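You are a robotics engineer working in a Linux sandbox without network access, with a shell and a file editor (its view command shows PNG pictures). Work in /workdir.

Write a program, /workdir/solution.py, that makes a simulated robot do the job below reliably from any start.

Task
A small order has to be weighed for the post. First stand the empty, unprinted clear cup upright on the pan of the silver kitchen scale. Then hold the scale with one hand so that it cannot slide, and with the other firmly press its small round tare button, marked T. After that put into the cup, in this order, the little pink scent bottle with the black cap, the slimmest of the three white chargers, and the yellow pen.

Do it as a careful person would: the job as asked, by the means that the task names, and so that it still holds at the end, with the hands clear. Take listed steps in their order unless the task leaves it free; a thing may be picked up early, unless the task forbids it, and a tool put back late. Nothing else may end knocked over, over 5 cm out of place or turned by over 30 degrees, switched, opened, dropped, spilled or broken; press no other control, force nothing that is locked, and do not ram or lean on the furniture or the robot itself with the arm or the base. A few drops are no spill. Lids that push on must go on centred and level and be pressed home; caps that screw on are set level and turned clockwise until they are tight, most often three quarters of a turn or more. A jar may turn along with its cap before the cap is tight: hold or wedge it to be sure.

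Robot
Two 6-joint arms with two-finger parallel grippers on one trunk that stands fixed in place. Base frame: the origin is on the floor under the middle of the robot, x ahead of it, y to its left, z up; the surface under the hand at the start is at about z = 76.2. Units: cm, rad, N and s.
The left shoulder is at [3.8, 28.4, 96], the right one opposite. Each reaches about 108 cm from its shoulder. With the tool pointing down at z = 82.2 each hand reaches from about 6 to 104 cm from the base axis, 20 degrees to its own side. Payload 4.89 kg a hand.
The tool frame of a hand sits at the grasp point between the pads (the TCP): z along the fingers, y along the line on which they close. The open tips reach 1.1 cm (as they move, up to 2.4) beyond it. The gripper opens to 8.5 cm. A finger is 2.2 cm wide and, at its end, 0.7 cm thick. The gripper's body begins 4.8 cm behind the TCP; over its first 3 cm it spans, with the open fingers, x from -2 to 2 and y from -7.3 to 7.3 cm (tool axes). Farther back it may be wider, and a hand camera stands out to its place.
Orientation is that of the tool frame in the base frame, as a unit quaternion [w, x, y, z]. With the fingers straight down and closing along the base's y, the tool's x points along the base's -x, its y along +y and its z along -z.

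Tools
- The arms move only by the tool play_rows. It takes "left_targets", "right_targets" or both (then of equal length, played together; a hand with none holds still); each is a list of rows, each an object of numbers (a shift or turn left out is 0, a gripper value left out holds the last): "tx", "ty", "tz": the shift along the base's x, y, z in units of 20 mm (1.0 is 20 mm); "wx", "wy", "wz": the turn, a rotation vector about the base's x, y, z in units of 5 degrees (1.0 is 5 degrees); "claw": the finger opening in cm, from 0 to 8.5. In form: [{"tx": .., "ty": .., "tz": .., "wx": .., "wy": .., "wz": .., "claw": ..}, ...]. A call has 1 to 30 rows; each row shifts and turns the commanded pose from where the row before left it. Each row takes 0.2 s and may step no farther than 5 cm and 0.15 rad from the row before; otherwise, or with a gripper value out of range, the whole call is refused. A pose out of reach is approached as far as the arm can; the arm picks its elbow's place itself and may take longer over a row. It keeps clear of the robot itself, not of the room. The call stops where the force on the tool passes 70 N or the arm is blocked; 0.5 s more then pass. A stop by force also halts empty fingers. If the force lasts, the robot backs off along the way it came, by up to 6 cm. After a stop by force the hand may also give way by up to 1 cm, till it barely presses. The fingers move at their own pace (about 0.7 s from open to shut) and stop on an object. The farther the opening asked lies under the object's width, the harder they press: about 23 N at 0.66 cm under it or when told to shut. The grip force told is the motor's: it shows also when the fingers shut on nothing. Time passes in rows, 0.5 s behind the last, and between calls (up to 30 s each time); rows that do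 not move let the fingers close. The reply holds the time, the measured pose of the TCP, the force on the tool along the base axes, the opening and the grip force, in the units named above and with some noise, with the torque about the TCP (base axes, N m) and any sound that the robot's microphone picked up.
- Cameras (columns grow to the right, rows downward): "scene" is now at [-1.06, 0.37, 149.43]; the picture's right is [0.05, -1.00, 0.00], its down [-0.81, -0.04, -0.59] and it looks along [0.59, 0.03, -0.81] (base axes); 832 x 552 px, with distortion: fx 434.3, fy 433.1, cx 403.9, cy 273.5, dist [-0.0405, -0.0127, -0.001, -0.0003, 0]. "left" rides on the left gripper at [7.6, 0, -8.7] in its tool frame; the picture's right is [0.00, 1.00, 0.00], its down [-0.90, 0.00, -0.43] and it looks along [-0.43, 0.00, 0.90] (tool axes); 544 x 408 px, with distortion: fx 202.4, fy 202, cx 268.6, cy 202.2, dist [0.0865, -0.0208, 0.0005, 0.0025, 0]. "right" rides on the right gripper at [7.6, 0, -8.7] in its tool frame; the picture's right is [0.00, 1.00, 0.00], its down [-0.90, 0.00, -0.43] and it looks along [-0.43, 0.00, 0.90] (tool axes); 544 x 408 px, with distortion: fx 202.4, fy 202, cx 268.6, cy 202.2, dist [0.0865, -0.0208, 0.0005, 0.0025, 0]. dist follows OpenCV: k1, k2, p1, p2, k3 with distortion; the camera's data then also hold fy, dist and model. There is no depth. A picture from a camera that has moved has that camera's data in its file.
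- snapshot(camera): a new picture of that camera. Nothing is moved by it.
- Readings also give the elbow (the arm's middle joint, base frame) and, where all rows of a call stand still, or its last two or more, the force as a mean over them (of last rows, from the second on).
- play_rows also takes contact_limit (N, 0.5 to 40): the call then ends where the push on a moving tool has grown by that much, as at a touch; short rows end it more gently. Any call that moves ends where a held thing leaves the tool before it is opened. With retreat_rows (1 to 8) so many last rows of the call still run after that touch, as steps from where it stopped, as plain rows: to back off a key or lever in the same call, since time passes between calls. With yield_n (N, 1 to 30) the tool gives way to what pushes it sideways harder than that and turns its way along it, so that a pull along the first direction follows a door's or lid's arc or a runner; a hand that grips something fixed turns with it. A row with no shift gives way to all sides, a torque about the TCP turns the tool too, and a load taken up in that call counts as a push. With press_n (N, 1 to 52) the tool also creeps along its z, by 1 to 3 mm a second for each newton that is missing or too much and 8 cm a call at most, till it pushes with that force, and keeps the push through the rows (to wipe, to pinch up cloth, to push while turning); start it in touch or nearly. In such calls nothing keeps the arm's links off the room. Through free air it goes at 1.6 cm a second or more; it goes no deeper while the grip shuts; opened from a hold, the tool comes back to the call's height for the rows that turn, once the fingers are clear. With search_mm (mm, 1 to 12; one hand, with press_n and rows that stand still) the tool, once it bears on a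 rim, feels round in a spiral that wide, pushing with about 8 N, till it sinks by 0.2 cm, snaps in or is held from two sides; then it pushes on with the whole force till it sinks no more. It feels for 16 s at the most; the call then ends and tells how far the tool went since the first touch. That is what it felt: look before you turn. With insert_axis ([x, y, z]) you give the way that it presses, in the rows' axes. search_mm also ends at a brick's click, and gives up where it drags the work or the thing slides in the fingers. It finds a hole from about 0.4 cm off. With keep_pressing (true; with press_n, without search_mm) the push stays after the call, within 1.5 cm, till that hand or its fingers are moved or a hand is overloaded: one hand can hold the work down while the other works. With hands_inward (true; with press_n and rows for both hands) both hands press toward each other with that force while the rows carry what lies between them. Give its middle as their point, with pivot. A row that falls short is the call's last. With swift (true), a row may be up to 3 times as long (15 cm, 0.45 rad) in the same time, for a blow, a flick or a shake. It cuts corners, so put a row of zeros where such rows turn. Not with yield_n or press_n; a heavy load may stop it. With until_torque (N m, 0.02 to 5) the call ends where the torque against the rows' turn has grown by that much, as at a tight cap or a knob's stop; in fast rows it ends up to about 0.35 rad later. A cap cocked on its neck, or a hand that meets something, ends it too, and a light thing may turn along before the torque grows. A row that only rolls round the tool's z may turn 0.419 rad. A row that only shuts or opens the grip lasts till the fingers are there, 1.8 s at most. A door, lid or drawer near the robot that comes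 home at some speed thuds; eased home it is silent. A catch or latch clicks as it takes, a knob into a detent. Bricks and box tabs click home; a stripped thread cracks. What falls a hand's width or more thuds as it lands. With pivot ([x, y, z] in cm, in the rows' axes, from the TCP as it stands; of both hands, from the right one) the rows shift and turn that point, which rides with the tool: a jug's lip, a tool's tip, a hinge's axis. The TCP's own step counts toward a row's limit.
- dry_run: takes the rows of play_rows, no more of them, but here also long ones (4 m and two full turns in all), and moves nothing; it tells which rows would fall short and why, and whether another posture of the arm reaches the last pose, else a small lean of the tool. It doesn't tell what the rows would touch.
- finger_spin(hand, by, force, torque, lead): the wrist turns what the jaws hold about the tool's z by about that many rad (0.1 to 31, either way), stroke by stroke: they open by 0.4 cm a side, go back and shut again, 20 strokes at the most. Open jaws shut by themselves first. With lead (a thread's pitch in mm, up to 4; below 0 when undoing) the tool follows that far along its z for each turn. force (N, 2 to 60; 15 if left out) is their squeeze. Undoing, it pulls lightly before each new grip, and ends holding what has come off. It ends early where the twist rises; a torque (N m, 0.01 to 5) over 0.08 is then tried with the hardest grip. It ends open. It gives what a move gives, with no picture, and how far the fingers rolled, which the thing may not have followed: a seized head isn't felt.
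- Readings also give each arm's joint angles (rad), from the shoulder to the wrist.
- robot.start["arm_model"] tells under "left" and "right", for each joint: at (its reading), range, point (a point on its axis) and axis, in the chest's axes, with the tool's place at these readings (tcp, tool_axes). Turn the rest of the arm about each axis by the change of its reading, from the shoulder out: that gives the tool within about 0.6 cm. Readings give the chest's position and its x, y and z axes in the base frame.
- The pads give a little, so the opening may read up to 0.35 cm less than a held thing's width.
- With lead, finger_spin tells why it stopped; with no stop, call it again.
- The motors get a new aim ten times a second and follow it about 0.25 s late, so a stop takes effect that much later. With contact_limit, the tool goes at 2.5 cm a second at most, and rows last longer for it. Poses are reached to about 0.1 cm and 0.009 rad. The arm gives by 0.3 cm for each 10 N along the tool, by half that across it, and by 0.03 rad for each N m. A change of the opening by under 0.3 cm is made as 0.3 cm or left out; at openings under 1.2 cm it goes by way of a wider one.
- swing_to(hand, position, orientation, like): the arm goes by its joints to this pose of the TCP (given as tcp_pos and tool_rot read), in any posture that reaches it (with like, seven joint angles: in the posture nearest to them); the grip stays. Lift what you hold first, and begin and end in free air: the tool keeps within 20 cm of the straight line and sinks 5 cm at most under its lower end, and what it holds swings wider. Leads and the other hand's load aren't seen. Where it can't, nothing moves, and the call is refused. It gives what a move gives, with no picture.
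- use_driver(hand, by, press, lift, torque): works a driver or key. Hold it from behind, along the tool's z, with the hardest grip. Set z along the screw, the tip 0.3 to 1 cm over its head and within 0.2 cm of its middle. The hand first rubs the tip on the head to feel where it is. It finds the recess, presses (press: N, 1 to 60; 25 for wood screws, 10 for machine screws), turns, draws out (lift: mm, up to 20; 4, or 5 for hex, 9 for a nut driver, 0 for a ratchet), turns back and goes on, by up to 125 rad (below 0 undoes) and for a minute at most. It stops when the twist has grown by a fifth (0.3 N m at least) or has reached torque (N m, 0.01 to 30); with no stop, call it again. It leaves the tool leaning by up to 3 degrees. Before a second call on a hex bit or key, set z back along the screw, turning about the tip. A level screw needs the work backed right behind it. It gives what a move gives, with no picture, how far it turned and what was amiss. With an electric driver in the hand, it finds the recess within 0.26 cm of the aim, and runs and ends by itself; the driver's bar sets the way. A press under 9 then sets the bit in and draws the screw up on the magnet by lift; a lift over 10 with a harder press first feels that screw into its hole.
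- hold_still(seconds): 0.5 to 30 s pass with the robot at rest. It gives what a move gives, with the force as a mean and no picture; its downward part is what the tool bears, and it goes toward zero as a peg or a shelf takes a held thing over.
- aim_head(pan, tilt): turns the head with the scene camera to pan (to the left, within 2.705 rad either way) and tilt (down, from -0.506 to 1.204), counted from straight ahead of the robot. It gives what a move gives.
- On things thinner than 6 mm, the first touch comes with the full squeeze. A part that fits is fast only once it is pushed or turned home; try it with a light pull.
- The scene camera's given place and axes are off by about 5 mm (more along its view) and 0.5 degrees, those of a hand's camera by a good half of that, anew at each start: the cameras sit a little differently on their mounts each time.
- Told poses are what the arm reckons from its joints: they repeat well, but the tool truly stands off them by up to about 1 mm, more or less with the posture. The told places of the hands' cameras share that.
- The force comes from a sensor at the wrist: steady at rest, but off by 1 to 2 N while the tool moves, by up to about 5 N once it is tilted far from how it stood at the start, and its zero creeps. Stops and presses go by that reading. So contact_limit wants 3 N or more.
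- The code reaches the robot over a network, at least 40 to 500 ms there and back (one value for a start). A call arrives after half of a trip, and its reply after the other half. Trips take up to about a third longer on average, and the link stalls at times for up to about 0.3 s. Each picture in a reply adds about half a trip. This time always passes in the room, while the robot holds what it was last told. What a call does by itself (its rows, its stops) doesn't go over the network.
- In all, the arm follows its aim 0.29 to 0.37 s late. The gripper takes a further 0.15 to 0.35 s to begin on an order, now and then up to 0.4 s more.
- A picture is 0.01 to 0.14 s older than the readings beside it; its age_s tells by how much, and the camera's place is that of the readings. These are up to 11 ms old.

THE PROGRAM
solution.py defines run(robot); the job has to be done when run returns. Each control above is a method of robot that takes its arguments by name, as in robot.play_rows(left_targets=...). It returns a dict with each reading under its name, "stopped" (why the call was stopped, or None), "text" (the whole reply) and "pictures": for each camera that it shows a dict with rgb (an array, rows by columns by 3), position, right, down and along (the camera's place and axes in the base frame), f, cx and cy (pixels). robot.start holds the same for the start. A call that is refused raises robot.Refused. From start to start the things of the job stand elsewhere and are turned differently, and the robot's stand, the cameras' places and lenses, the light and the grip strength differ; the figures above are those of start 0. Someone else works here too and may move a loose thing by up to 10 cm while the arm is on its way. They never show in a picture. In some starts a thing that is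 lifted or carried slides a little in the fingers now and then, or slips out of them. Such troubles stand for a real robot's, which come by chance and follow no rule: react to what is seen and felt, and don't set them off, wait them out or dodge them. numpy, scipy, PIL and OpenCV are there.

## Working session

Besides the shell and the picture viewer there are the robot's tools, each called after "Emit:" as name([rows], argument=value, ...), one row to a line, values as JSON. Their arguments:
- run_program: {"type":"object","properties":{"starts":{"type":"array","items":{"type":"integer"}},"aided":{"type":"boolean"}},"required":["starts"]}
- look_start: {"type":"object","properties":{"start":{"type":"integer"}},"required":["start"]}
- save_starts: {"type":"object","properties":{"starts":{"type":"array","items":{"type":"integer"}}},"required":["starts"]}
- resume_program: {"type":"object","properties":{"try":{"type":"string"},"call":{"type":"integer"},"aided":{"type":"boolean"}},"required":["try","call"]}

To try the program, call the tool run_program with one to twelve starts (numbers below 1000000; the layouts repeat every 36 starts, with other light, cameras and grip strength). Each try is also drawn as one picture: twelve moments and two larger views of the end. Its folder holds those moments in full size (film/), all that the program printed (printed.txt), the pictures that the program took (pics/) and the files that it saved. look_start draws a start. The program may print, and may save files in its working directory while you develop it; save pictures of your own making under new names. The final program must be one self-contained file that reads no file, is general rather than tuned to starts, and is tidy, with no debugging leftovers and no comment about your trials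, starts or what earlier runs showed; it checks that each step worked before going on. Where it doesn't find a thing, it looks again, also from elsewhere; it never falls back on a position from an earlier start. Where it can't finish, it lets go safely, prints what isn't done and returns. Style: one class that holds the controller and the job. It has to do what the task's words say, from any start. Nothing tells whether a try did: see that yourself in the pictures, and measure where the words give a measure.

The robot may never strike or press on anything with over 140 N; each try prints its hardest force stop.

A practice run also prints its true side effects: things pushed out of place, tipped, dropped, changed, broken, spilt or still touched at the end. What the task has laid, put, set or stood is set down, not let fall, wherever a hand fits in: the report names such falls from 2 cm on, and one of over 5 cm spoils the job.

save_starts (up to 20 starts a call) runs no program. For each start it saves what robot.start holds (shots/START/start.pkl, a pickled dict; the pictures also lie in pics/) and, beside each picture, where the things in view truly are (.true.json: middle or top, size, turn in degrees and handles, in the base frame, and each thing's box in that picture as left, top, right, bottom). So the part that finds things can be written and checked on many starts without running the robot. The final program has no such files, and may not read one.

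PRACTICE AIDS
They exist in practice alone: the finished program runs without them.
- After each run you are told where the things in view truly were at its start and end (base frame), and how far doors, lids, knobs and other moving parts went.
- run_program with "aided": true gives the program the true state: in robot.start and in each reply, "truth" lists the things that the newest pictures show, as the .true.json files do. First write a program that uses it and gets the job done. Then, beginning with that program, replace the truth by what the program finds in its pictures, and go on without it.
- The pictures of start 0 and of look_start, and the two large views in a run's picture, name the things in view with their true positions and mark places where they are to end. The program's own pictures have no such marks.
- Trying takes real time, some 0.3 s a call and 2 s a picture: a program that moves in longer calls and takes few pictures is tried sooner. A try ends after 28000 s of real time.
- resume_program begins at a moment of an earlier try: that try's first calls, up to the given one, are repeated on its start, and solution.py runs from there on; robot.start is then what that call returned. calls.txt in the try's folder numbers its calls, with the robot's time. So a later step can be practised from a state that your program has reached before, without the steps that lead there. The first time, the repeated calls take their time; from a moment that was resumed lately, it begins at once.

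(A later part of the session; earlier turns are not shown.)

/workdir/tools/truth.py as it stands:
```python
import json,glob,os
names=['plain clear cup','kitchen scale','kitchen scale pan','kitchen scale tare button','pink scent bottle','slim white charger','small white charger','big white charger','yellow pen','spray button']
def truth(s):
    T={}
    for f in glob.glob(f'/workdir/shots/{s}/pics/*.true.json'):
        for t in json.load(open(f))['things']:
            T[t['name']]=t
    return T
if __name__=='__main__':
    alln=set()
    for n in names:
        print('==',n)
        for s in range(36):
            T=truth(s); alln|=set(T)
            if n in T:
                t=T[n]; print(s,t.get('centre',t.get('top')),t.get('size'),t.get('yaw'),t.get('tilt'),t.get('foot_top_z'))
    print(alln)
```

View /workdir/view/m0.png

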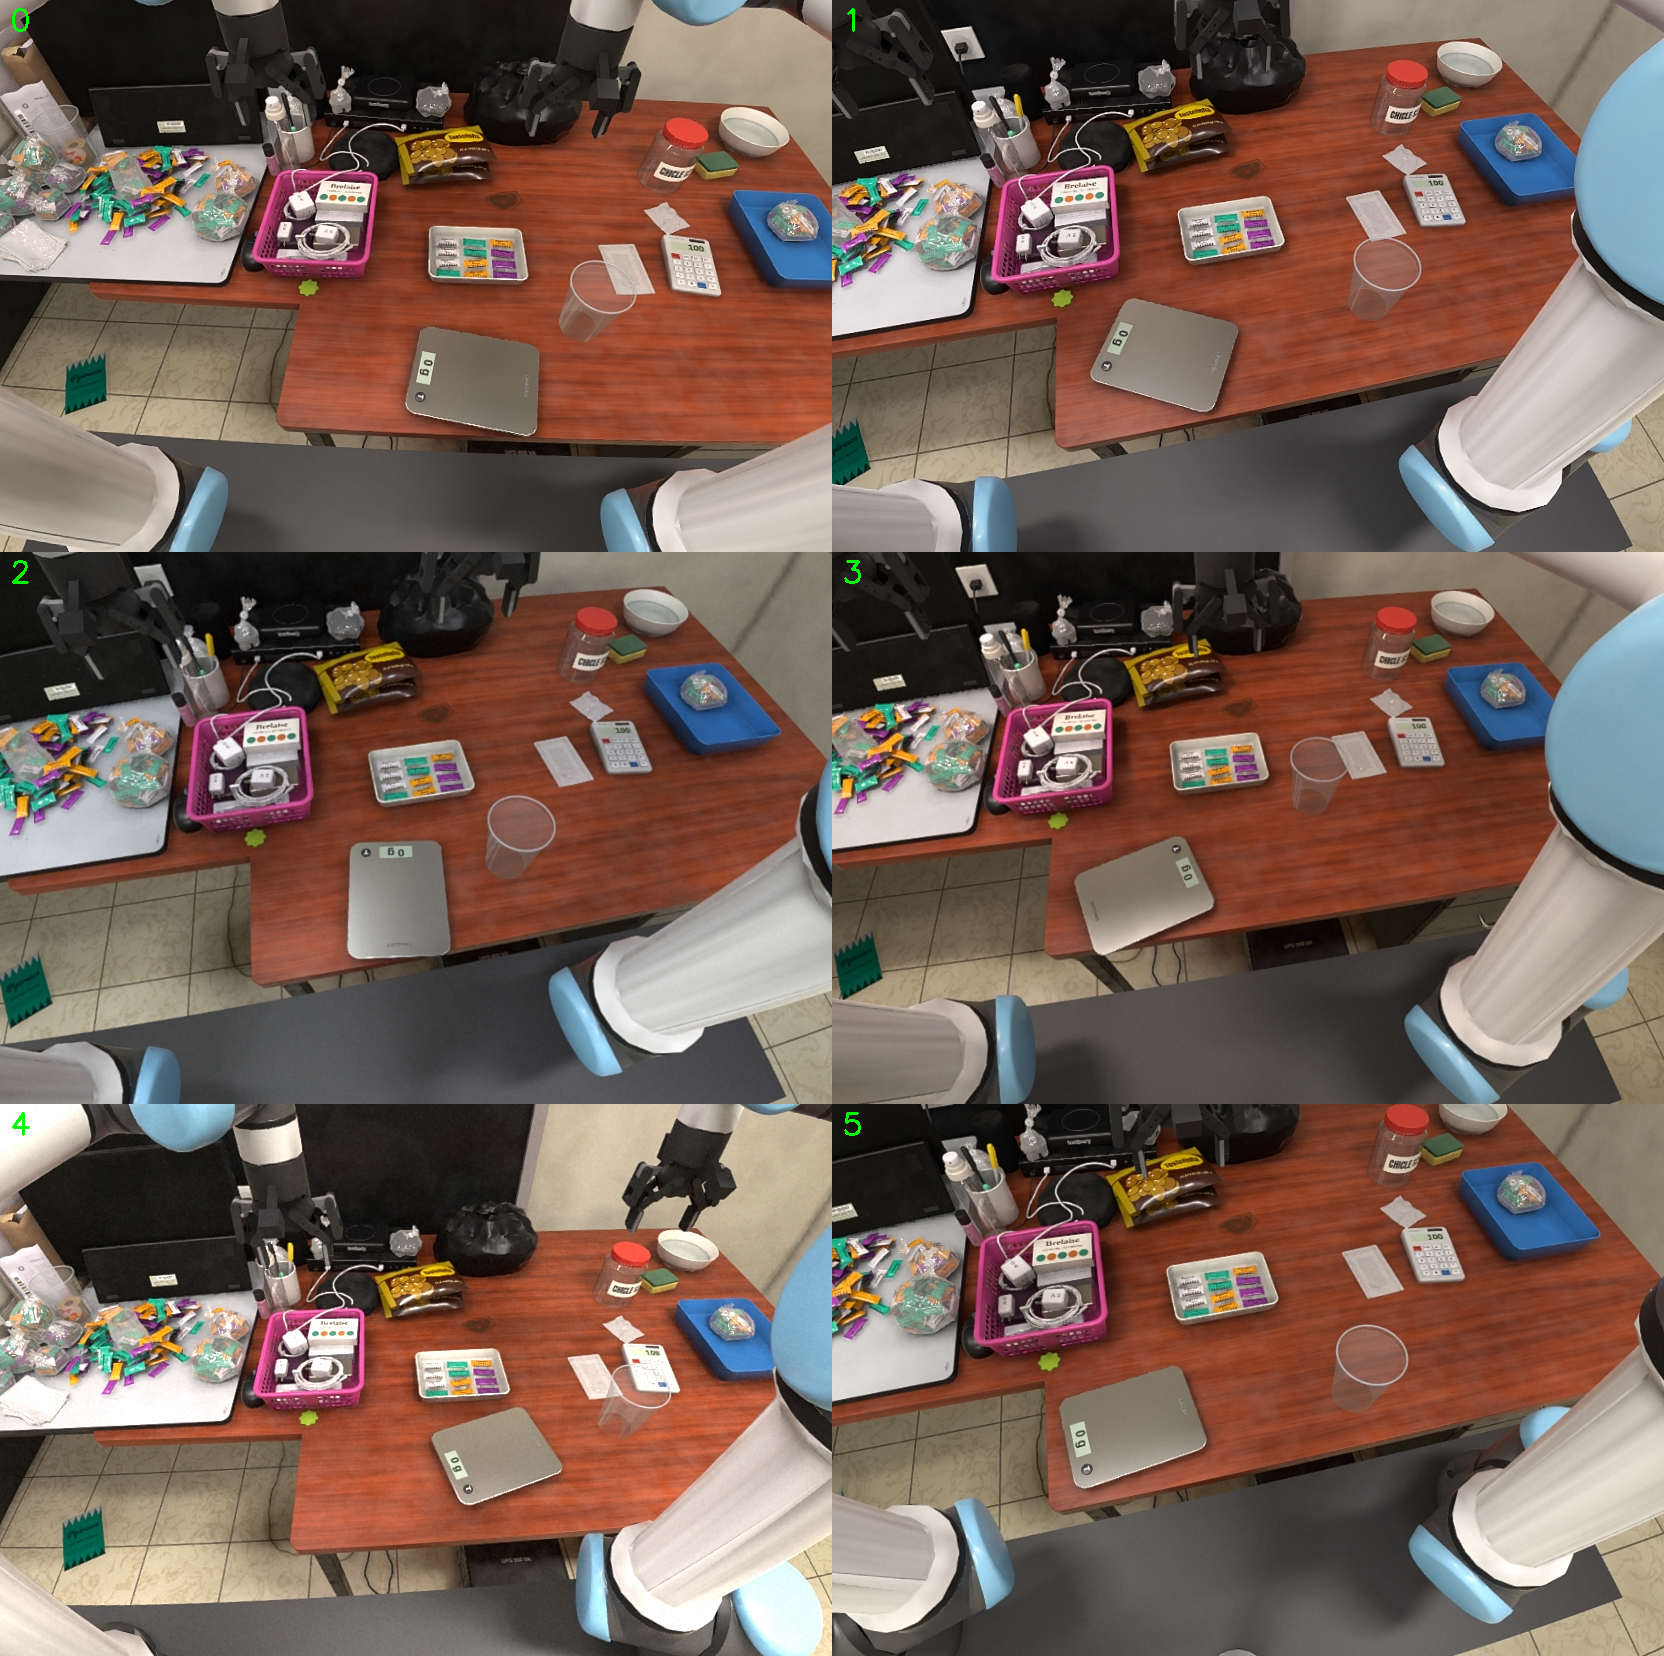

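```bash
cd /workdir; python3 - <<'E'
import cv2,numpy as np
for k,ss in enumerate([range(6,21),range(21,36)]):
    ims=[]
    for s in ss:
        im=cv2.imread(f'/workdir/shots/{s}/pics/000_scene.png'); im=cv2.resize(im,(555,368),interpolation=cv2.INTER_AREA); cv2.putText(im,str(s),(10,30),0,1,(0,255,0),2); ims.append(im)
    cv2.imwrite(f'/workdir/view/m{k}.png',np.vstack([np.hstack(ims[i:i+3]) for i in range(0,15,3)]))
import pickle
for s in range(36):
    d=pickle.load(open(f'shots/{s}/start.pkl','rb'))
    print(s,d['left_tcp_pos'],d['right_tcp_pos'],d['left_tool_rot'],d['head pan, tilt'],d['pictures']['scene']['position'],d['pictures']['scene']['f'],d['pictures']['left']['f'],d['chest position'])
E
```

```text
0 [52.05, 20.89, 113.75] [52.45, -19.95, 112.8] [0.0, 0.0, 1.0, 0.0] [0.049, 0.939] [ -1.06   0.37 149.43] 434.3 202.4 [-0.0, 0.01, 95.99]
1 [51.61, 30.01, 118.62] [54.68, -12.52, 115.26] [0.0, 0.0, 1.0, 0.0] [-0.211, 0.97] [ -1.42  -1.54 149.19] 443.4 202.4 [0.02, -0.01, 95.99]
2 [51.56, 22.05, 114.47] [51.66, -21.72, 116.49] [0.0, 0.0, 1.0, 0.0] [-0.185, 0.981] [ -1.45  -1.34 149.11] 441.4 202.4 [0.01, 0.01, 95.99]
3 [50.65, 32.98, 121.34] [55.41, -8.45, 111.15] [0.0, 0.0, 1.0, -0.001] [-0.164, 0.984] [ -1.44  -1.18 149.09] 431.4 202.4 [0.0, 0.0, 96.01]
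4 [54.62, 12.4, 115.1] [58.41, -45.04, 116.85] [0.0, 0.0, 1.0, 0.0] [-0.058, 0.85] [ -0.56  -0.46 150.13] 412.7 202.4 [-0.0, 0.0, 95.99]
5 [54.87, 43.06, 113.56] [47.06, -5.91, 113.91] [0.001, -0.001, 1.0, 0.001] [-0.222, 1.052] [ -1.97  -1.5  148.62] 458.1 202.4 [0.02, 0.0, 95.99]
6 [50.2, 24.95, 119.6] [52.15, -20.56, 119.29] [0.001, 0.0, 1.0, 0.0] [-0.281, 0.869] [ -0.97  -2.21 149.96] 416.0 202.4 [-0.0, -0.02, 96.0]
7 [49.88, 25.44, 121.4] [52.96, -18.52, 114.15] [0.0, 0.0, 1.0, 0.0] [-0.182, 1.023] [ -1.7   -1.26 148.83] 406.3 202.4 [0.01, 0.0, 96.02]
8 [53.41, 28.12, 115.91] [44.84, -15.58, 120.54] [0.0, 0.0, 1.0, 0.0] [-0.134, 0.925] [ -1.04  -1.02 149.54] 453.1 202.4 [0.01, 0.01, 96.0]
9 [50.44, 24.5, 112.88] [50.75, -23.8, 112.24] [0.001, 0.0, 1.0, 0.0] [-0.251, 0.827] [ -0.68  -2.03 150.3 ] 400.0 202.4 [0.01, 0.0, 96.0]
10 [61.62, 39.3, 116.14] [45.46, -13.5, 120.78] [0.001, 0.0, 1.0, 0.0] [-0.028, 0.857] [ -0.59  -0.23 150.07] 444.5 202.4 [0.02, -0.01, 95.99]
11 [50.55, 24.27, 116.02] [54.8, -11.69, 112.61] [0.0, 0.0, 1.0, 0.0] [-0.161, 1.035] [ -1.77  -1.11 148.73] 408.3 202.4 [0.02, -0.01, 96.0]
12 [50.45, 24.35, 117.18] [50.63, -24.09, 119.03] [0.0, 0.0, 1.0, 0.0] [-0.25, 1.054] [ -2.01  -1.68 148.6 ] 396.9 202.4 [0.03, -0.02, 96.0]
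13 [60.53, 21.51, 113.6] [61.42, -29.5, 114.01] [0.0, 0.001, 1.0, 0.001] [-0.159, 0.929] [ -1.09  -1.2  149.51] 442.4 202.4 [0.01, 0.02, 95.98]
14 [50.88, 23.56, 114.3] [45.77, -12.43, 119.91] [-0.001, -0.001, 1.0, 0.0] [-0.141, 1.03] [ -1.71  -0.98 148.76] 455.3 202.4 [-0.0, -0.0, 96.01]
15 [54.92, 33.42, 120.51] [50.99, -23.23, 119.0] [0.0, 0.0, 1.0, 0.0] [-0.272, 0.89] [ -1.06  -2.11 149.81] 447.8 202.4 [-0.0, 0.01, 96.02]
16 [49.3, 26.72, 114.18] [55.33, -9.25, 112.06] [0.001, 0.0, 1.0, 0.0] [-0.093, 0.796] [ -0.3   -0.77 150.57] 415.2 202.4 [-0.02, 0.02, 95.99]
17 [51.27, 22.62, 116.61] [49.8, -25.82, 115.03] [0.0, 0.0, 1.0, 0.0] [0.113, 0.661] [  0.25   1.01 151.72] 472.5 202.4 [0.01, -0.0, 96.02]
18 [55.06, 25.66, 119.79] [52.52, -19.5, 120.49] [0.001, -0.001, 1.0, 0.0] [-0.11, 0.895] [ -0.84  -0.86 149.77] 402.9 202.4 [0.0, -0.03, 96.01]
19 [53.4, 40.1, 114.12] [47.25, -4.68, 112.45] [0.0, 0.001, 1.0, -0.001] [-0.138, 0.953] [ -1.22  -1.02 149.32] 401.3 202.4 [0.0, -0.0, 96.02]
20 [53.61, 29.7, 121.6] [53.14, -17.91, 115.77] [0.0, 0.0, 1.0, 0.0] [-0.145, 0.88] [ -0.79  -1.13 149.89] 443.0 202.4 [0.01, 0.0, 96.0]
21 [58.1, 40.1, 114.94] [55.3, -9.12, 111.64] [0.0, 0.0, 1.0, 0.0] [-0.171, 0.929] [ -1.11  -1.29 149.52] 399.5 202.4 [-0.01, -0.01, 96.0]
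22 [51.67, 21.93, 119.0] [52.78, -27.65, 112.8] [0.0, 0.001, 1.0, 0.0] [-0.183, 0.991] [ -1.5   -1.32 149.04] 421.7 202.4 [0.0, 0.01, 95.99]
23 [52.81, 18.73, 114.93] [50.7, -23.8, 112.5] [-0.001, 0.0, 1.0, 0.0] [-0.178, 0.983] [ -1.44  -1.28 149.11] 422.8 202.4 [-0.01, 0.01, 95.99]
24 [48.41, 28.24, 116.08] [54.78, -11.98, 113.26] [-0.001, 0.0, 1.0, 0.0] [0.234, 0.895] [ -1.02   1.81 149.76] 423.0 202.4 [-0.01, -0.0, 96.01]
25 [49.76, 25.9, 114.44] [53.66, -16.4, 115.58] [0.0, -0.001, 1.0, 0.0] [-0.161, 1.03] [ -1.73  -1.12 148.76] 470.8 202.4 [0.0, 0.0, 95.99]
26 [57.52, 32.01, 116.12] [53.17, -17.71, 114.72] [0.0, 0.0, 1.0, 0.0] [-0.33, 0.869] [ -1.08  -2.57 149.96] 423.0 202.4 [-0.0, -0.02, 96.01]
27 [45.11, 33.29, 119.98] [45.08, -14.96, 119.67] [0.001, 0.0, 1.0, 0.0] [-0.086, 1.033] [ -1.69  -0.59 148.74] 408.2 202.4 [-0.02, 0.0, 95.99]
28 [57.36, 28.56, 118.26] [46.16, -10.9, 117.88] [0.0, 0.0, 1.0, 0.0] [-0.257, 1.014] [ -1.77  -1.8  148.88] 455.2 202.4 [-0.01, -0.0, 96.0]
29 [60.76, 38.18, 112.92] [55.47, -8.13, 112.05] [0.0, 0.0, 1.0, 0.0] [0.033, 0.979] [ -1.31   0.24 149.13] 474.6 202.4 [-0.01, 0.0, 96.02]
30 [55.61, 41.48, 119.53] [54.35, -13.93, 115.45] [0.0, 0.0, 1.0, 0.0] [-0.237, 1.059] [ -2.03  -1.59 148.56] 405.9 202.4 [-0.02, -0.0, 95.99]
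31 [50.0, 25.41, 119.36] [54.4, -13.51, 111.78] [-0.001, 0.0, 1.0, 0.0] [-0.248, 0.81] [ -0.58  -2.02 150.46] 415.8 202.4 [0.01, 0.0, 96.0]
32 [48.56, 27.93, 117.18] [54.25, -14.17, 114.83] [0.0, 0.0, 1.0, -0.001] [-0.096, 0.902] [ -0.88  -0.75 149.7 ] 442.8 202.4 [0.01, 0.01, 96.0]
33 [50.23, 24.99, 117.54] [46.02, -11.5, 120.51] [0.0, 0.0, 1.0, 0.0] [-0.031, 0.869] [ -0.66  -0.25 149.98] 454.8 202.4 [0.0, 0.01, 95.99]
34 [62.68, 31.69, 112.81] [54.36, -24.87, 115.39] [0.0, 0.0, 1.0, 0.0] [-0.201, 0.993] [ -1.55  -1.43 149.03] 482.2 202.4 [-0.01, -0.02, 96.02]
35 [46.24, 31.61, 113.97] [57.12, -20.79, 111.2] [0.0, 0.0, 1.0, 0.0] [0.093, 0.824] [ -0.45   0.76 150.34] 441.3 202.4 [0.02, 0.02, 96.01]
```

View /workdir/view/m0.png

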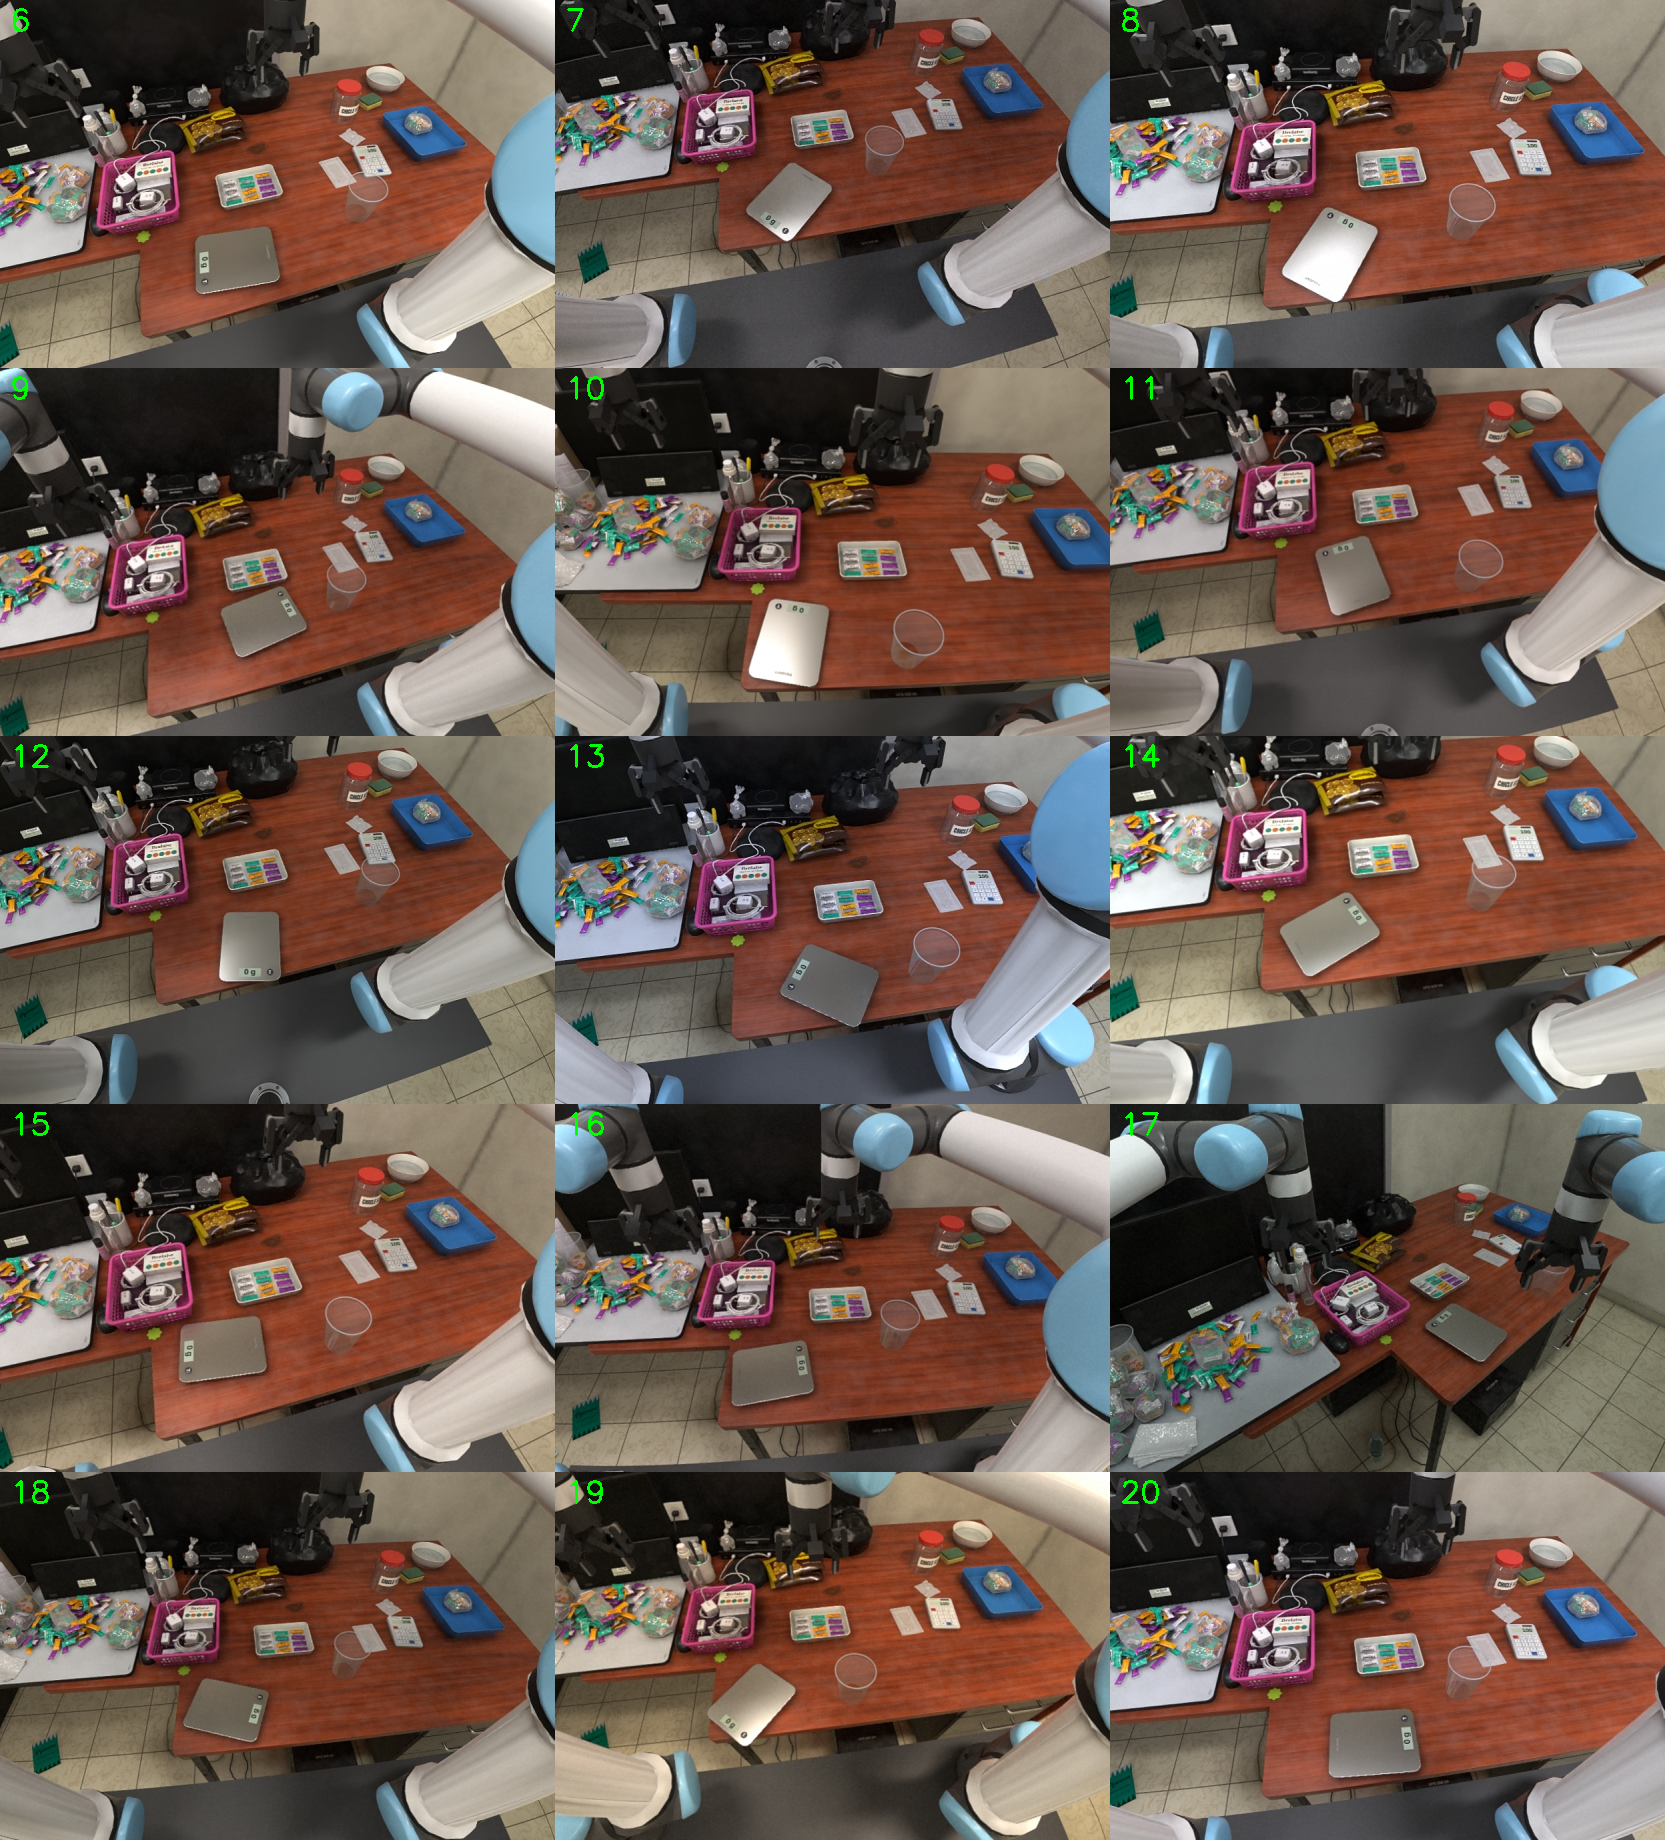

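View /workdir/view/m1.png

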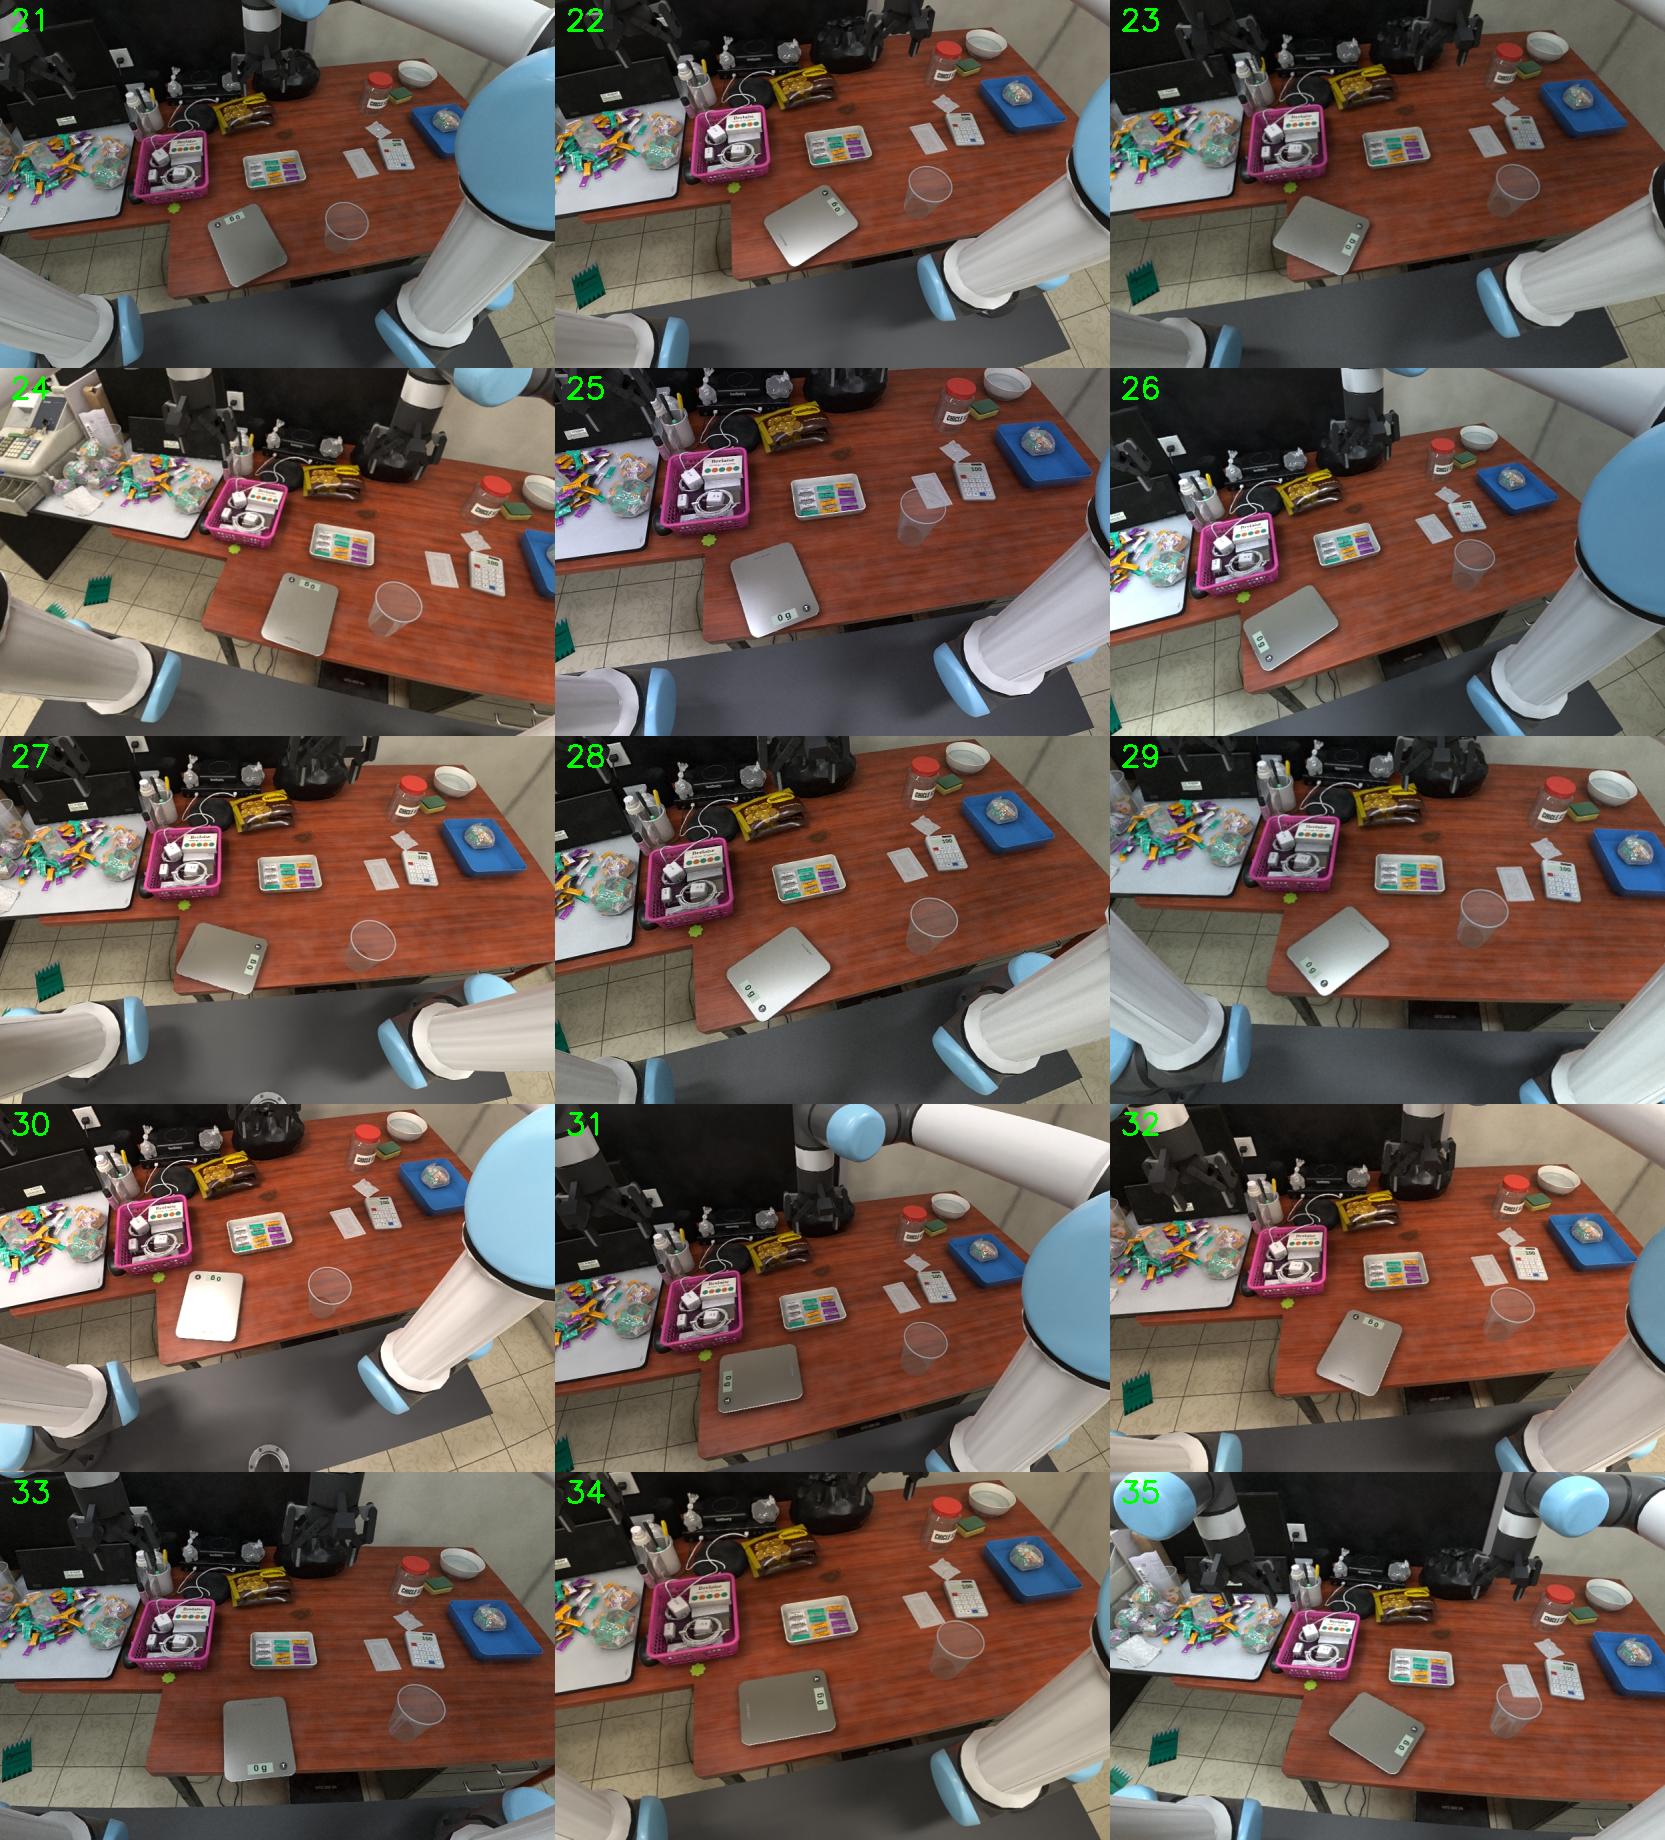

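```bash
cd /workdir; python3 - <<'E'
import cv2,numpy as np
def crop(f,x0,y0,x1,y1,k): 
    im=cv2.imread(f)[y0:y1,x0:x1]; return cv2.resize(im,None,fx=k,fy=k,interpolation=cv2.INTER_CUBIC)
a=crop('shots/34/pics/000_scene.png',0,0,220,310,3)
b=crop('shots/17/pics/000_scene.png',200,150,420,460,3)
c=crop('shots/0/pics/000_left.png',200,110,420,408,3)
c=np.vstack([c,np.zeros((a.shape[0]-c.shape[0],c.shape[1],3),np.uint8)])
cv2.imwrite('view/a.png',np.hstack([a,b,c]))
E
python3 - <<'E'
import sys; sys.path.insert(0,'/workdir/tools')
from truth import truth
seen=set()
for s in [0,1,6,8,9,12,20,25,27,28,30,31,34]:
    for n,t in truth(s).items():
        if n not in seen and 'gum packet' not in n:
            seen.add(n); print(s,{k:v for k,v in t.items() if k!='box'})
E
```

```text
0 {'name': 'plain clear cup', 'centre': [41.7, -31.1, 82.9], 'size': [10.5, 10.5, 13.4], 'yaw': 120.0, 'tilt': 0, 'foot_top_z': [76.2, 89.6]}
0 {'name': 'kitchen scale pan', 'top': [29.3, -12.1, 78.0], 'size': [14.6, 14.0], 'yaw': 171.0}
0 {'name': 'kitchen scale', 'centre': [29.6, -10.3, 77.1], 'size': [17.0, 22.0, 1.8], 'yaw': 171.0, 'tilt': 0, 'foot_top_z': [76.2, 78.0]}
0 {'name': 'kitchen scale tare button', 'centre': [25.6, -0.9, 78.1], 'handles': [[25.6, -0.9, 78.3]], 'moves': 'slides', 'axis': [0.0, 0.0, -1.0], 'now': -0.0, 'shut_open': [0.0, 0.2]}
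0 {'name': 'pink scent bottle', 'centre': [83.4, 37.2, 79.2], 'size': [2.5, 2.5, 6.0], 'yaw': -90.0, 'tilt': 0, 'foot_top_z': [76.2, 82.2]}
0 {'name': 'slim white charger', 'centre': [59.7, 29.1, 79.6], 'size': [6.0, 2.6, 2.0], 'yaw': 180.0, 'tilt': 0, 'foot_top_z': [78.6, 80.6]}
0 {'name': 'yellow pen', 'centre': [92.5, 29.9, 84.4], 'size': [1.1, 1.1, 15.5], 'yaw': -91.0, 'tilt': 13, 'foot_top_z': [76.7, 92.1]}
0 {'name': 'small white charger', 'centre': [59.3, 20.4, 80.5], 'size': [5.8, 3.4, 2.6], 'yaw': 80.0, 'tilt': 0, 'foot_top_z': [79.2, 81.8]}
0 {'name': 'long coiled cable', 'centre': [58.5, 20.0, 80.0], 'size': [11.8, 9.2, 1.8], 'yaw': -90.0, 'tilt': 3, 'foot_top_z': [78.8, 81.3]}
0 {'name': 'spray button', 'centre': [80.7, 32.0, 98.0], 'moves': 'slides', 'axis': [0.0, 0.0, -1.0], 'now': -0.0, 'shut_open': [0.0, 0.6]}
0 {'name': 'narrow coiled cable', 'centre': [53.7, 22.5, 78.4], 'size': [13.9, 3.4, 0.9], 'yaw': 90.0, 'tilt': 0, 'foot_top_z': [78.0, 78.9]}
0 {'name': 'big white charger', 'centre': [66.5, 25.8, 81.2], 'size': [6.6, 4.4, 3.0], 'yaw': -149.0, 'tilt': 0, 'foot_top_z': [79.7, 82.8]}
0 {'name': 'flat white case', 'centre': [54.4, 22.8, 77.3], 'size': [15.0, 5.6, 1.4], 'yaw': -90.0, 'tilt': 0, 'foot_top_z': [76.6, 78.0]}
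1 {'name': 'white gum tray', 'centre': [57.0, -12.0, 77.7], 'size': [20.0, 14.0, 3.0], 'yaw': -90.0, 'tilt': 0, 'foot_top_z': [76.2, 79.2]}
6 {'name': 'magenta basket', 'centre': [62.7, 21.4, 79.9], 'size': [22.6, 26.4, 7.4], 'yaw': -90.0, 'tilt': 0, 'foot_top_z': [76.2, 83.6]}
8 {'name': 'charger cable plug', 'centre': [70.1, 28.0, 81.2], 'size': [1.6, 1.3, 0.7], 'yaw': -149.0, 'tilt': 0, 'foot_top_z': [80.9, 81.6]}
8 {'name': 'black mouse', 'centre': [57.2, 35.1, 78.0], 'size': [6.0, 10.8, 3.6], 'yaw': -87.0, 'tilt': 0, 'foot_top_z': [76.2, 79.8]}
12 {'name': 'lime plastic token', 'centre': [48.2, 22.4, 76.4], 'size': [4.2, 4.2, 0.4], 'yaw': -90.0, 'tilt': 0, 'foot_top_z': [76.2, 76.6]}
12 {'name': 'silver tin', 'centre': [60.4, 17.8, 77.9], 'size': [10.0, 5.5, 2.6], 'yaw': -90.0, 'tilt': 0, 'foot_top_z': [76.6, 79.2]}
28 {'name': 'short coiled cable', 'centre': [67.7, 27.2, 79.2], 'size': [7.1, 7.2, 1.2], 'yaw': -50.0, 'tilt': 0, 'foot_top_z': [78.6, 79.7]}
28 {'name': 'vitamin box', 'centre': [70.0, 17.2, 81.4], 'size': [11.5, 7.0, 2.4], 'yaw': -93.0, 'tilt': 0, 'foot_top_z': [80.2, 82.6]}
34 {'name': 'big mostly teal gum bag', 'centre': [65.1, 44.1, 82.5], 'size': [11.7, 14.2, 9.1], 'yaw': -90.0, 'tilt': 0, 'foot_top_z': [78.0, 87.1]}
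34 {'name': 'purple power bank', 'centre': [64.8, 27.2, 77.6], 'size': [6.8, 13.5, 2.0], 'yaw': -90.0, 'tilt': 0, 'foot_top_z': [76.6, 78.6]}
```

View /workdir/view/a.png

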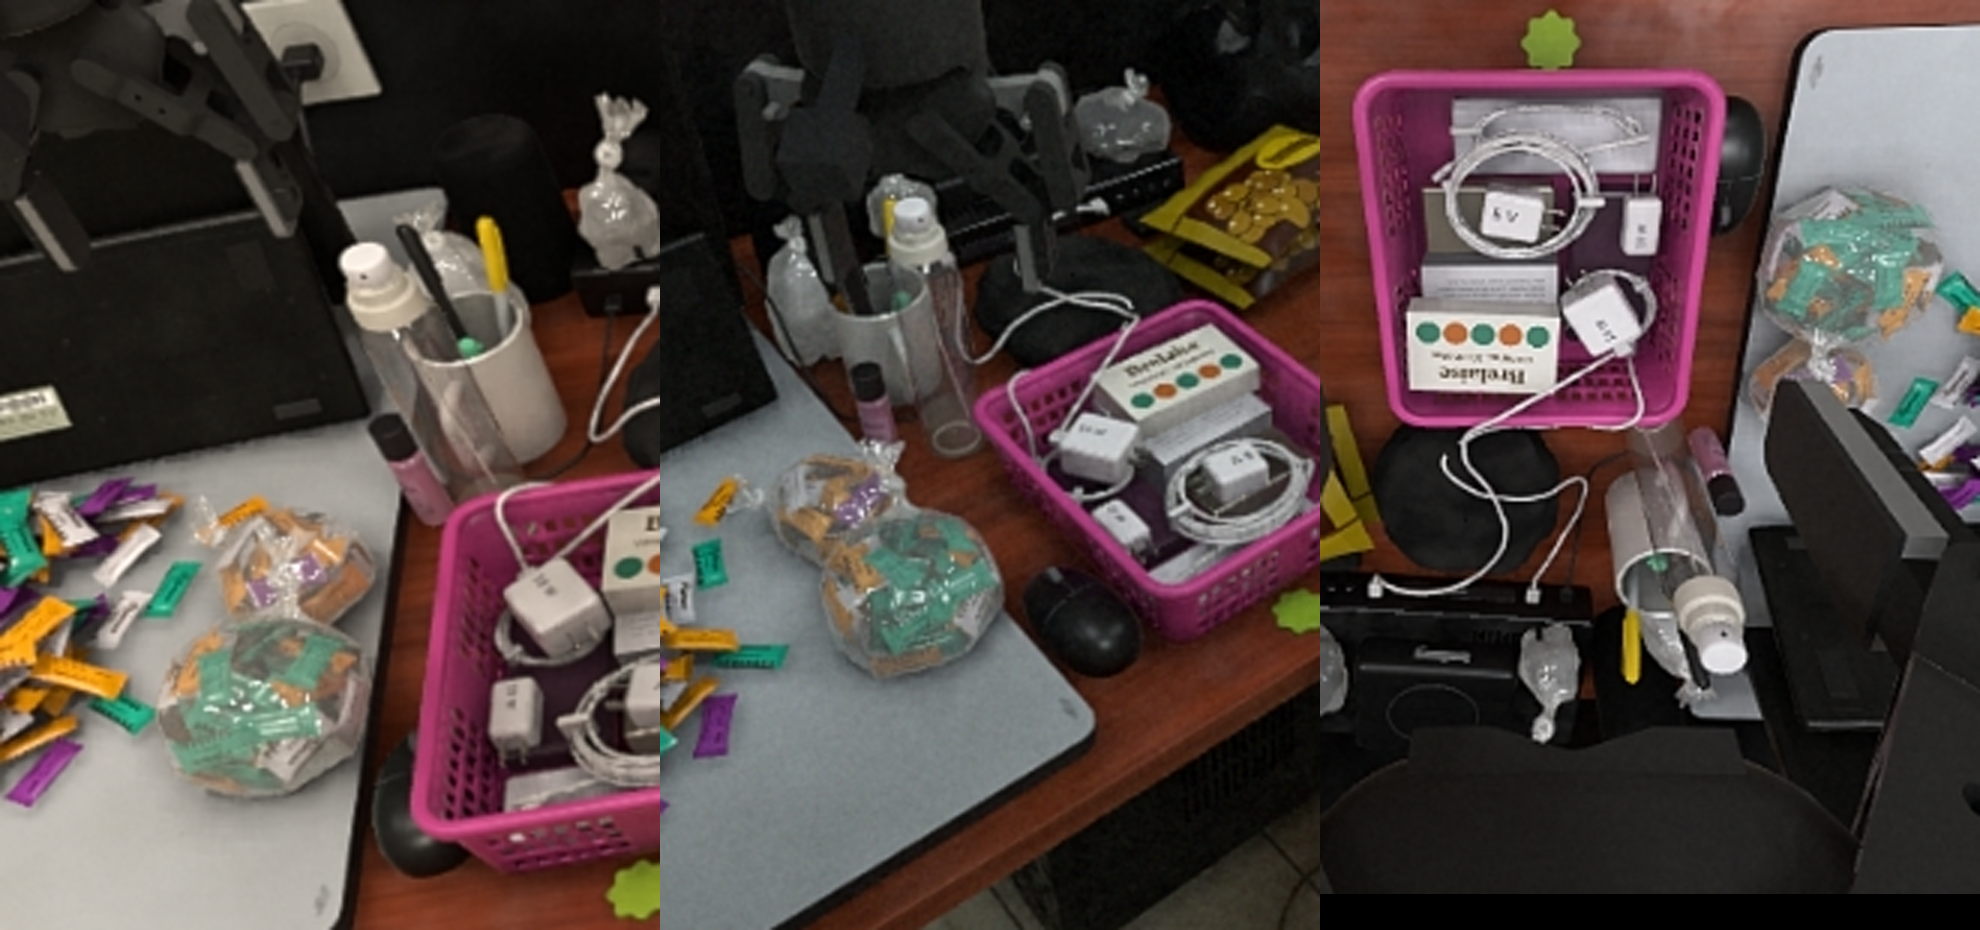

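```bash
cd /workdir; cat > tools/base.py <<'E'
import numpy as np, cv2, pickle
from scipy.spatial.transform import Rotation as Rot
def qR(q): return Rot.from_quat([q[1],q[2],q[3],q[0]]).as_matrix()
def rv(v): return Rot.from_rotvec(v).as_matrix()
def down(yaw=0,tilt=0,roll=0):
    "yaw about z (deg); tilt>0: fingers point toward the side opposite the camera"
    return rv([0,0,np.radians(yaw)])@rv([0,-np.radians(tilt),0])@rv([np.radians(roll),0,0])@np.diag([-1.,1,-1])
class B:
    def __init__(s,robot):
        s.r=robot; s.st=robot.start; s.n=0
    def pose(s,h): return np.array(s.st[h+'_tcp_pos']),qR(s.st[h+'_tool_rot'])
    def rows(s,h,p,R=None,claw=None,step=4.0,turn=0.13):
        p0,R0=s.pose(h)
        d=np.array(p,float)-p0; w=np.zeros(3) if R is None else Rot.from_matrix(R@R0.T).as_rotvec()
        n=int(max(1,np.ceil(np.linalg.norm(d)/step),np.ceil(np.linalg.norm(w)/turn)))
        r=dict(zip(['tx','ty','tz','wx','wy','wz'],map(float,np.r_[d/2/n,w/np.radians(5)/n])))
        if claw is not None: r['claw']=claw
        return [dict(r) for _ in range(n)]
    def move(s,h,p,R=None,claw=None,step=4.0,turn=0.13,**k):
        rows=s.rows(h,p,R,claw,step,turn)
        for i in range(0,len(rows),30):
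            s.st=s.r.play_rows(**{h+'_targets':rows[i:i+30]},**k)
            if s.st['stopped']: break
        print('move',h,np.round(p,2),'->',s.st[h+'_tcp_pos'],s.st[h+'_wrist_force'],s.st[h+'_opening'],s.st['stopped'],'t',s.st['time_s'])
    def grip(s,h,c):
        s.st=s.r.play_rows(**{h+'_targets':[{'claw':c}]}); print('grip',h,c,s.st[h+'_opening'],s.st[h+'_grip_force'],s.st[h+'_wrist_force'],s.st['stopped'])
    def snap(s,c):
        o=s.r.snapshot(camera=c); return o['pictures'][c]
E
cat tools/base.py > solution.py; cat >> solution.py <<'E'
def run(robot):
    b=B(robot)
    b.move('left',[60,28,108],down(0,0)); print(b.st['text']); print(b.st.keys(), b.st['pictures'].keys())
    o=robot.snapshot(camera='left'); print(o.keys(), o['text'])
    b.move('left',[60,28,95],down(0,-15)); b.snap('left')
    b.move('left',[60,28,108],down(0,0))
    b.move('left',[74,38,106],down(0,15)); b.snap('left')
    b.move('left',[76,50,104],down(-45,15)); b.snap('left')
    b.move('left',[80,48,106],down(-90,10)); b.snap('left')
    b.move('left',[82,32,110],down(0,0)); b.snap('left')
    b.move('left',[82,18,106],down(45,15)); b.snap('left')
    b.move('left',[70,20,106],down(0,45)); b.snap('left')
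    b.move('left',[60,35,106],down(0,0)); 
    b.move('right',[36,-12,100],down(0,-15)); b.snap('right')
    b.move('right',[46,-31,104],down(0,-15)); b.snap('right')
    o=robot.dry_run(left_targets=b.rows('left',[110,30,95],down(0,0),step=20)); print(o.keys(),o['text'])
    o=robot.dry_run(left_targets=b.rows('left',[70,30,95],down(0,0),step=20)); print(o.keys(),o['text'])
    o=robot.dry_run(left_targets=b.rows('left',[36,-12,100],down(0,0),step=10)); print(o.keys(),o['text'])
    o=robot.aim_head(pan=0.4,tilt=0.65); b.snap('scene')
E
```

```text
(no output)
```

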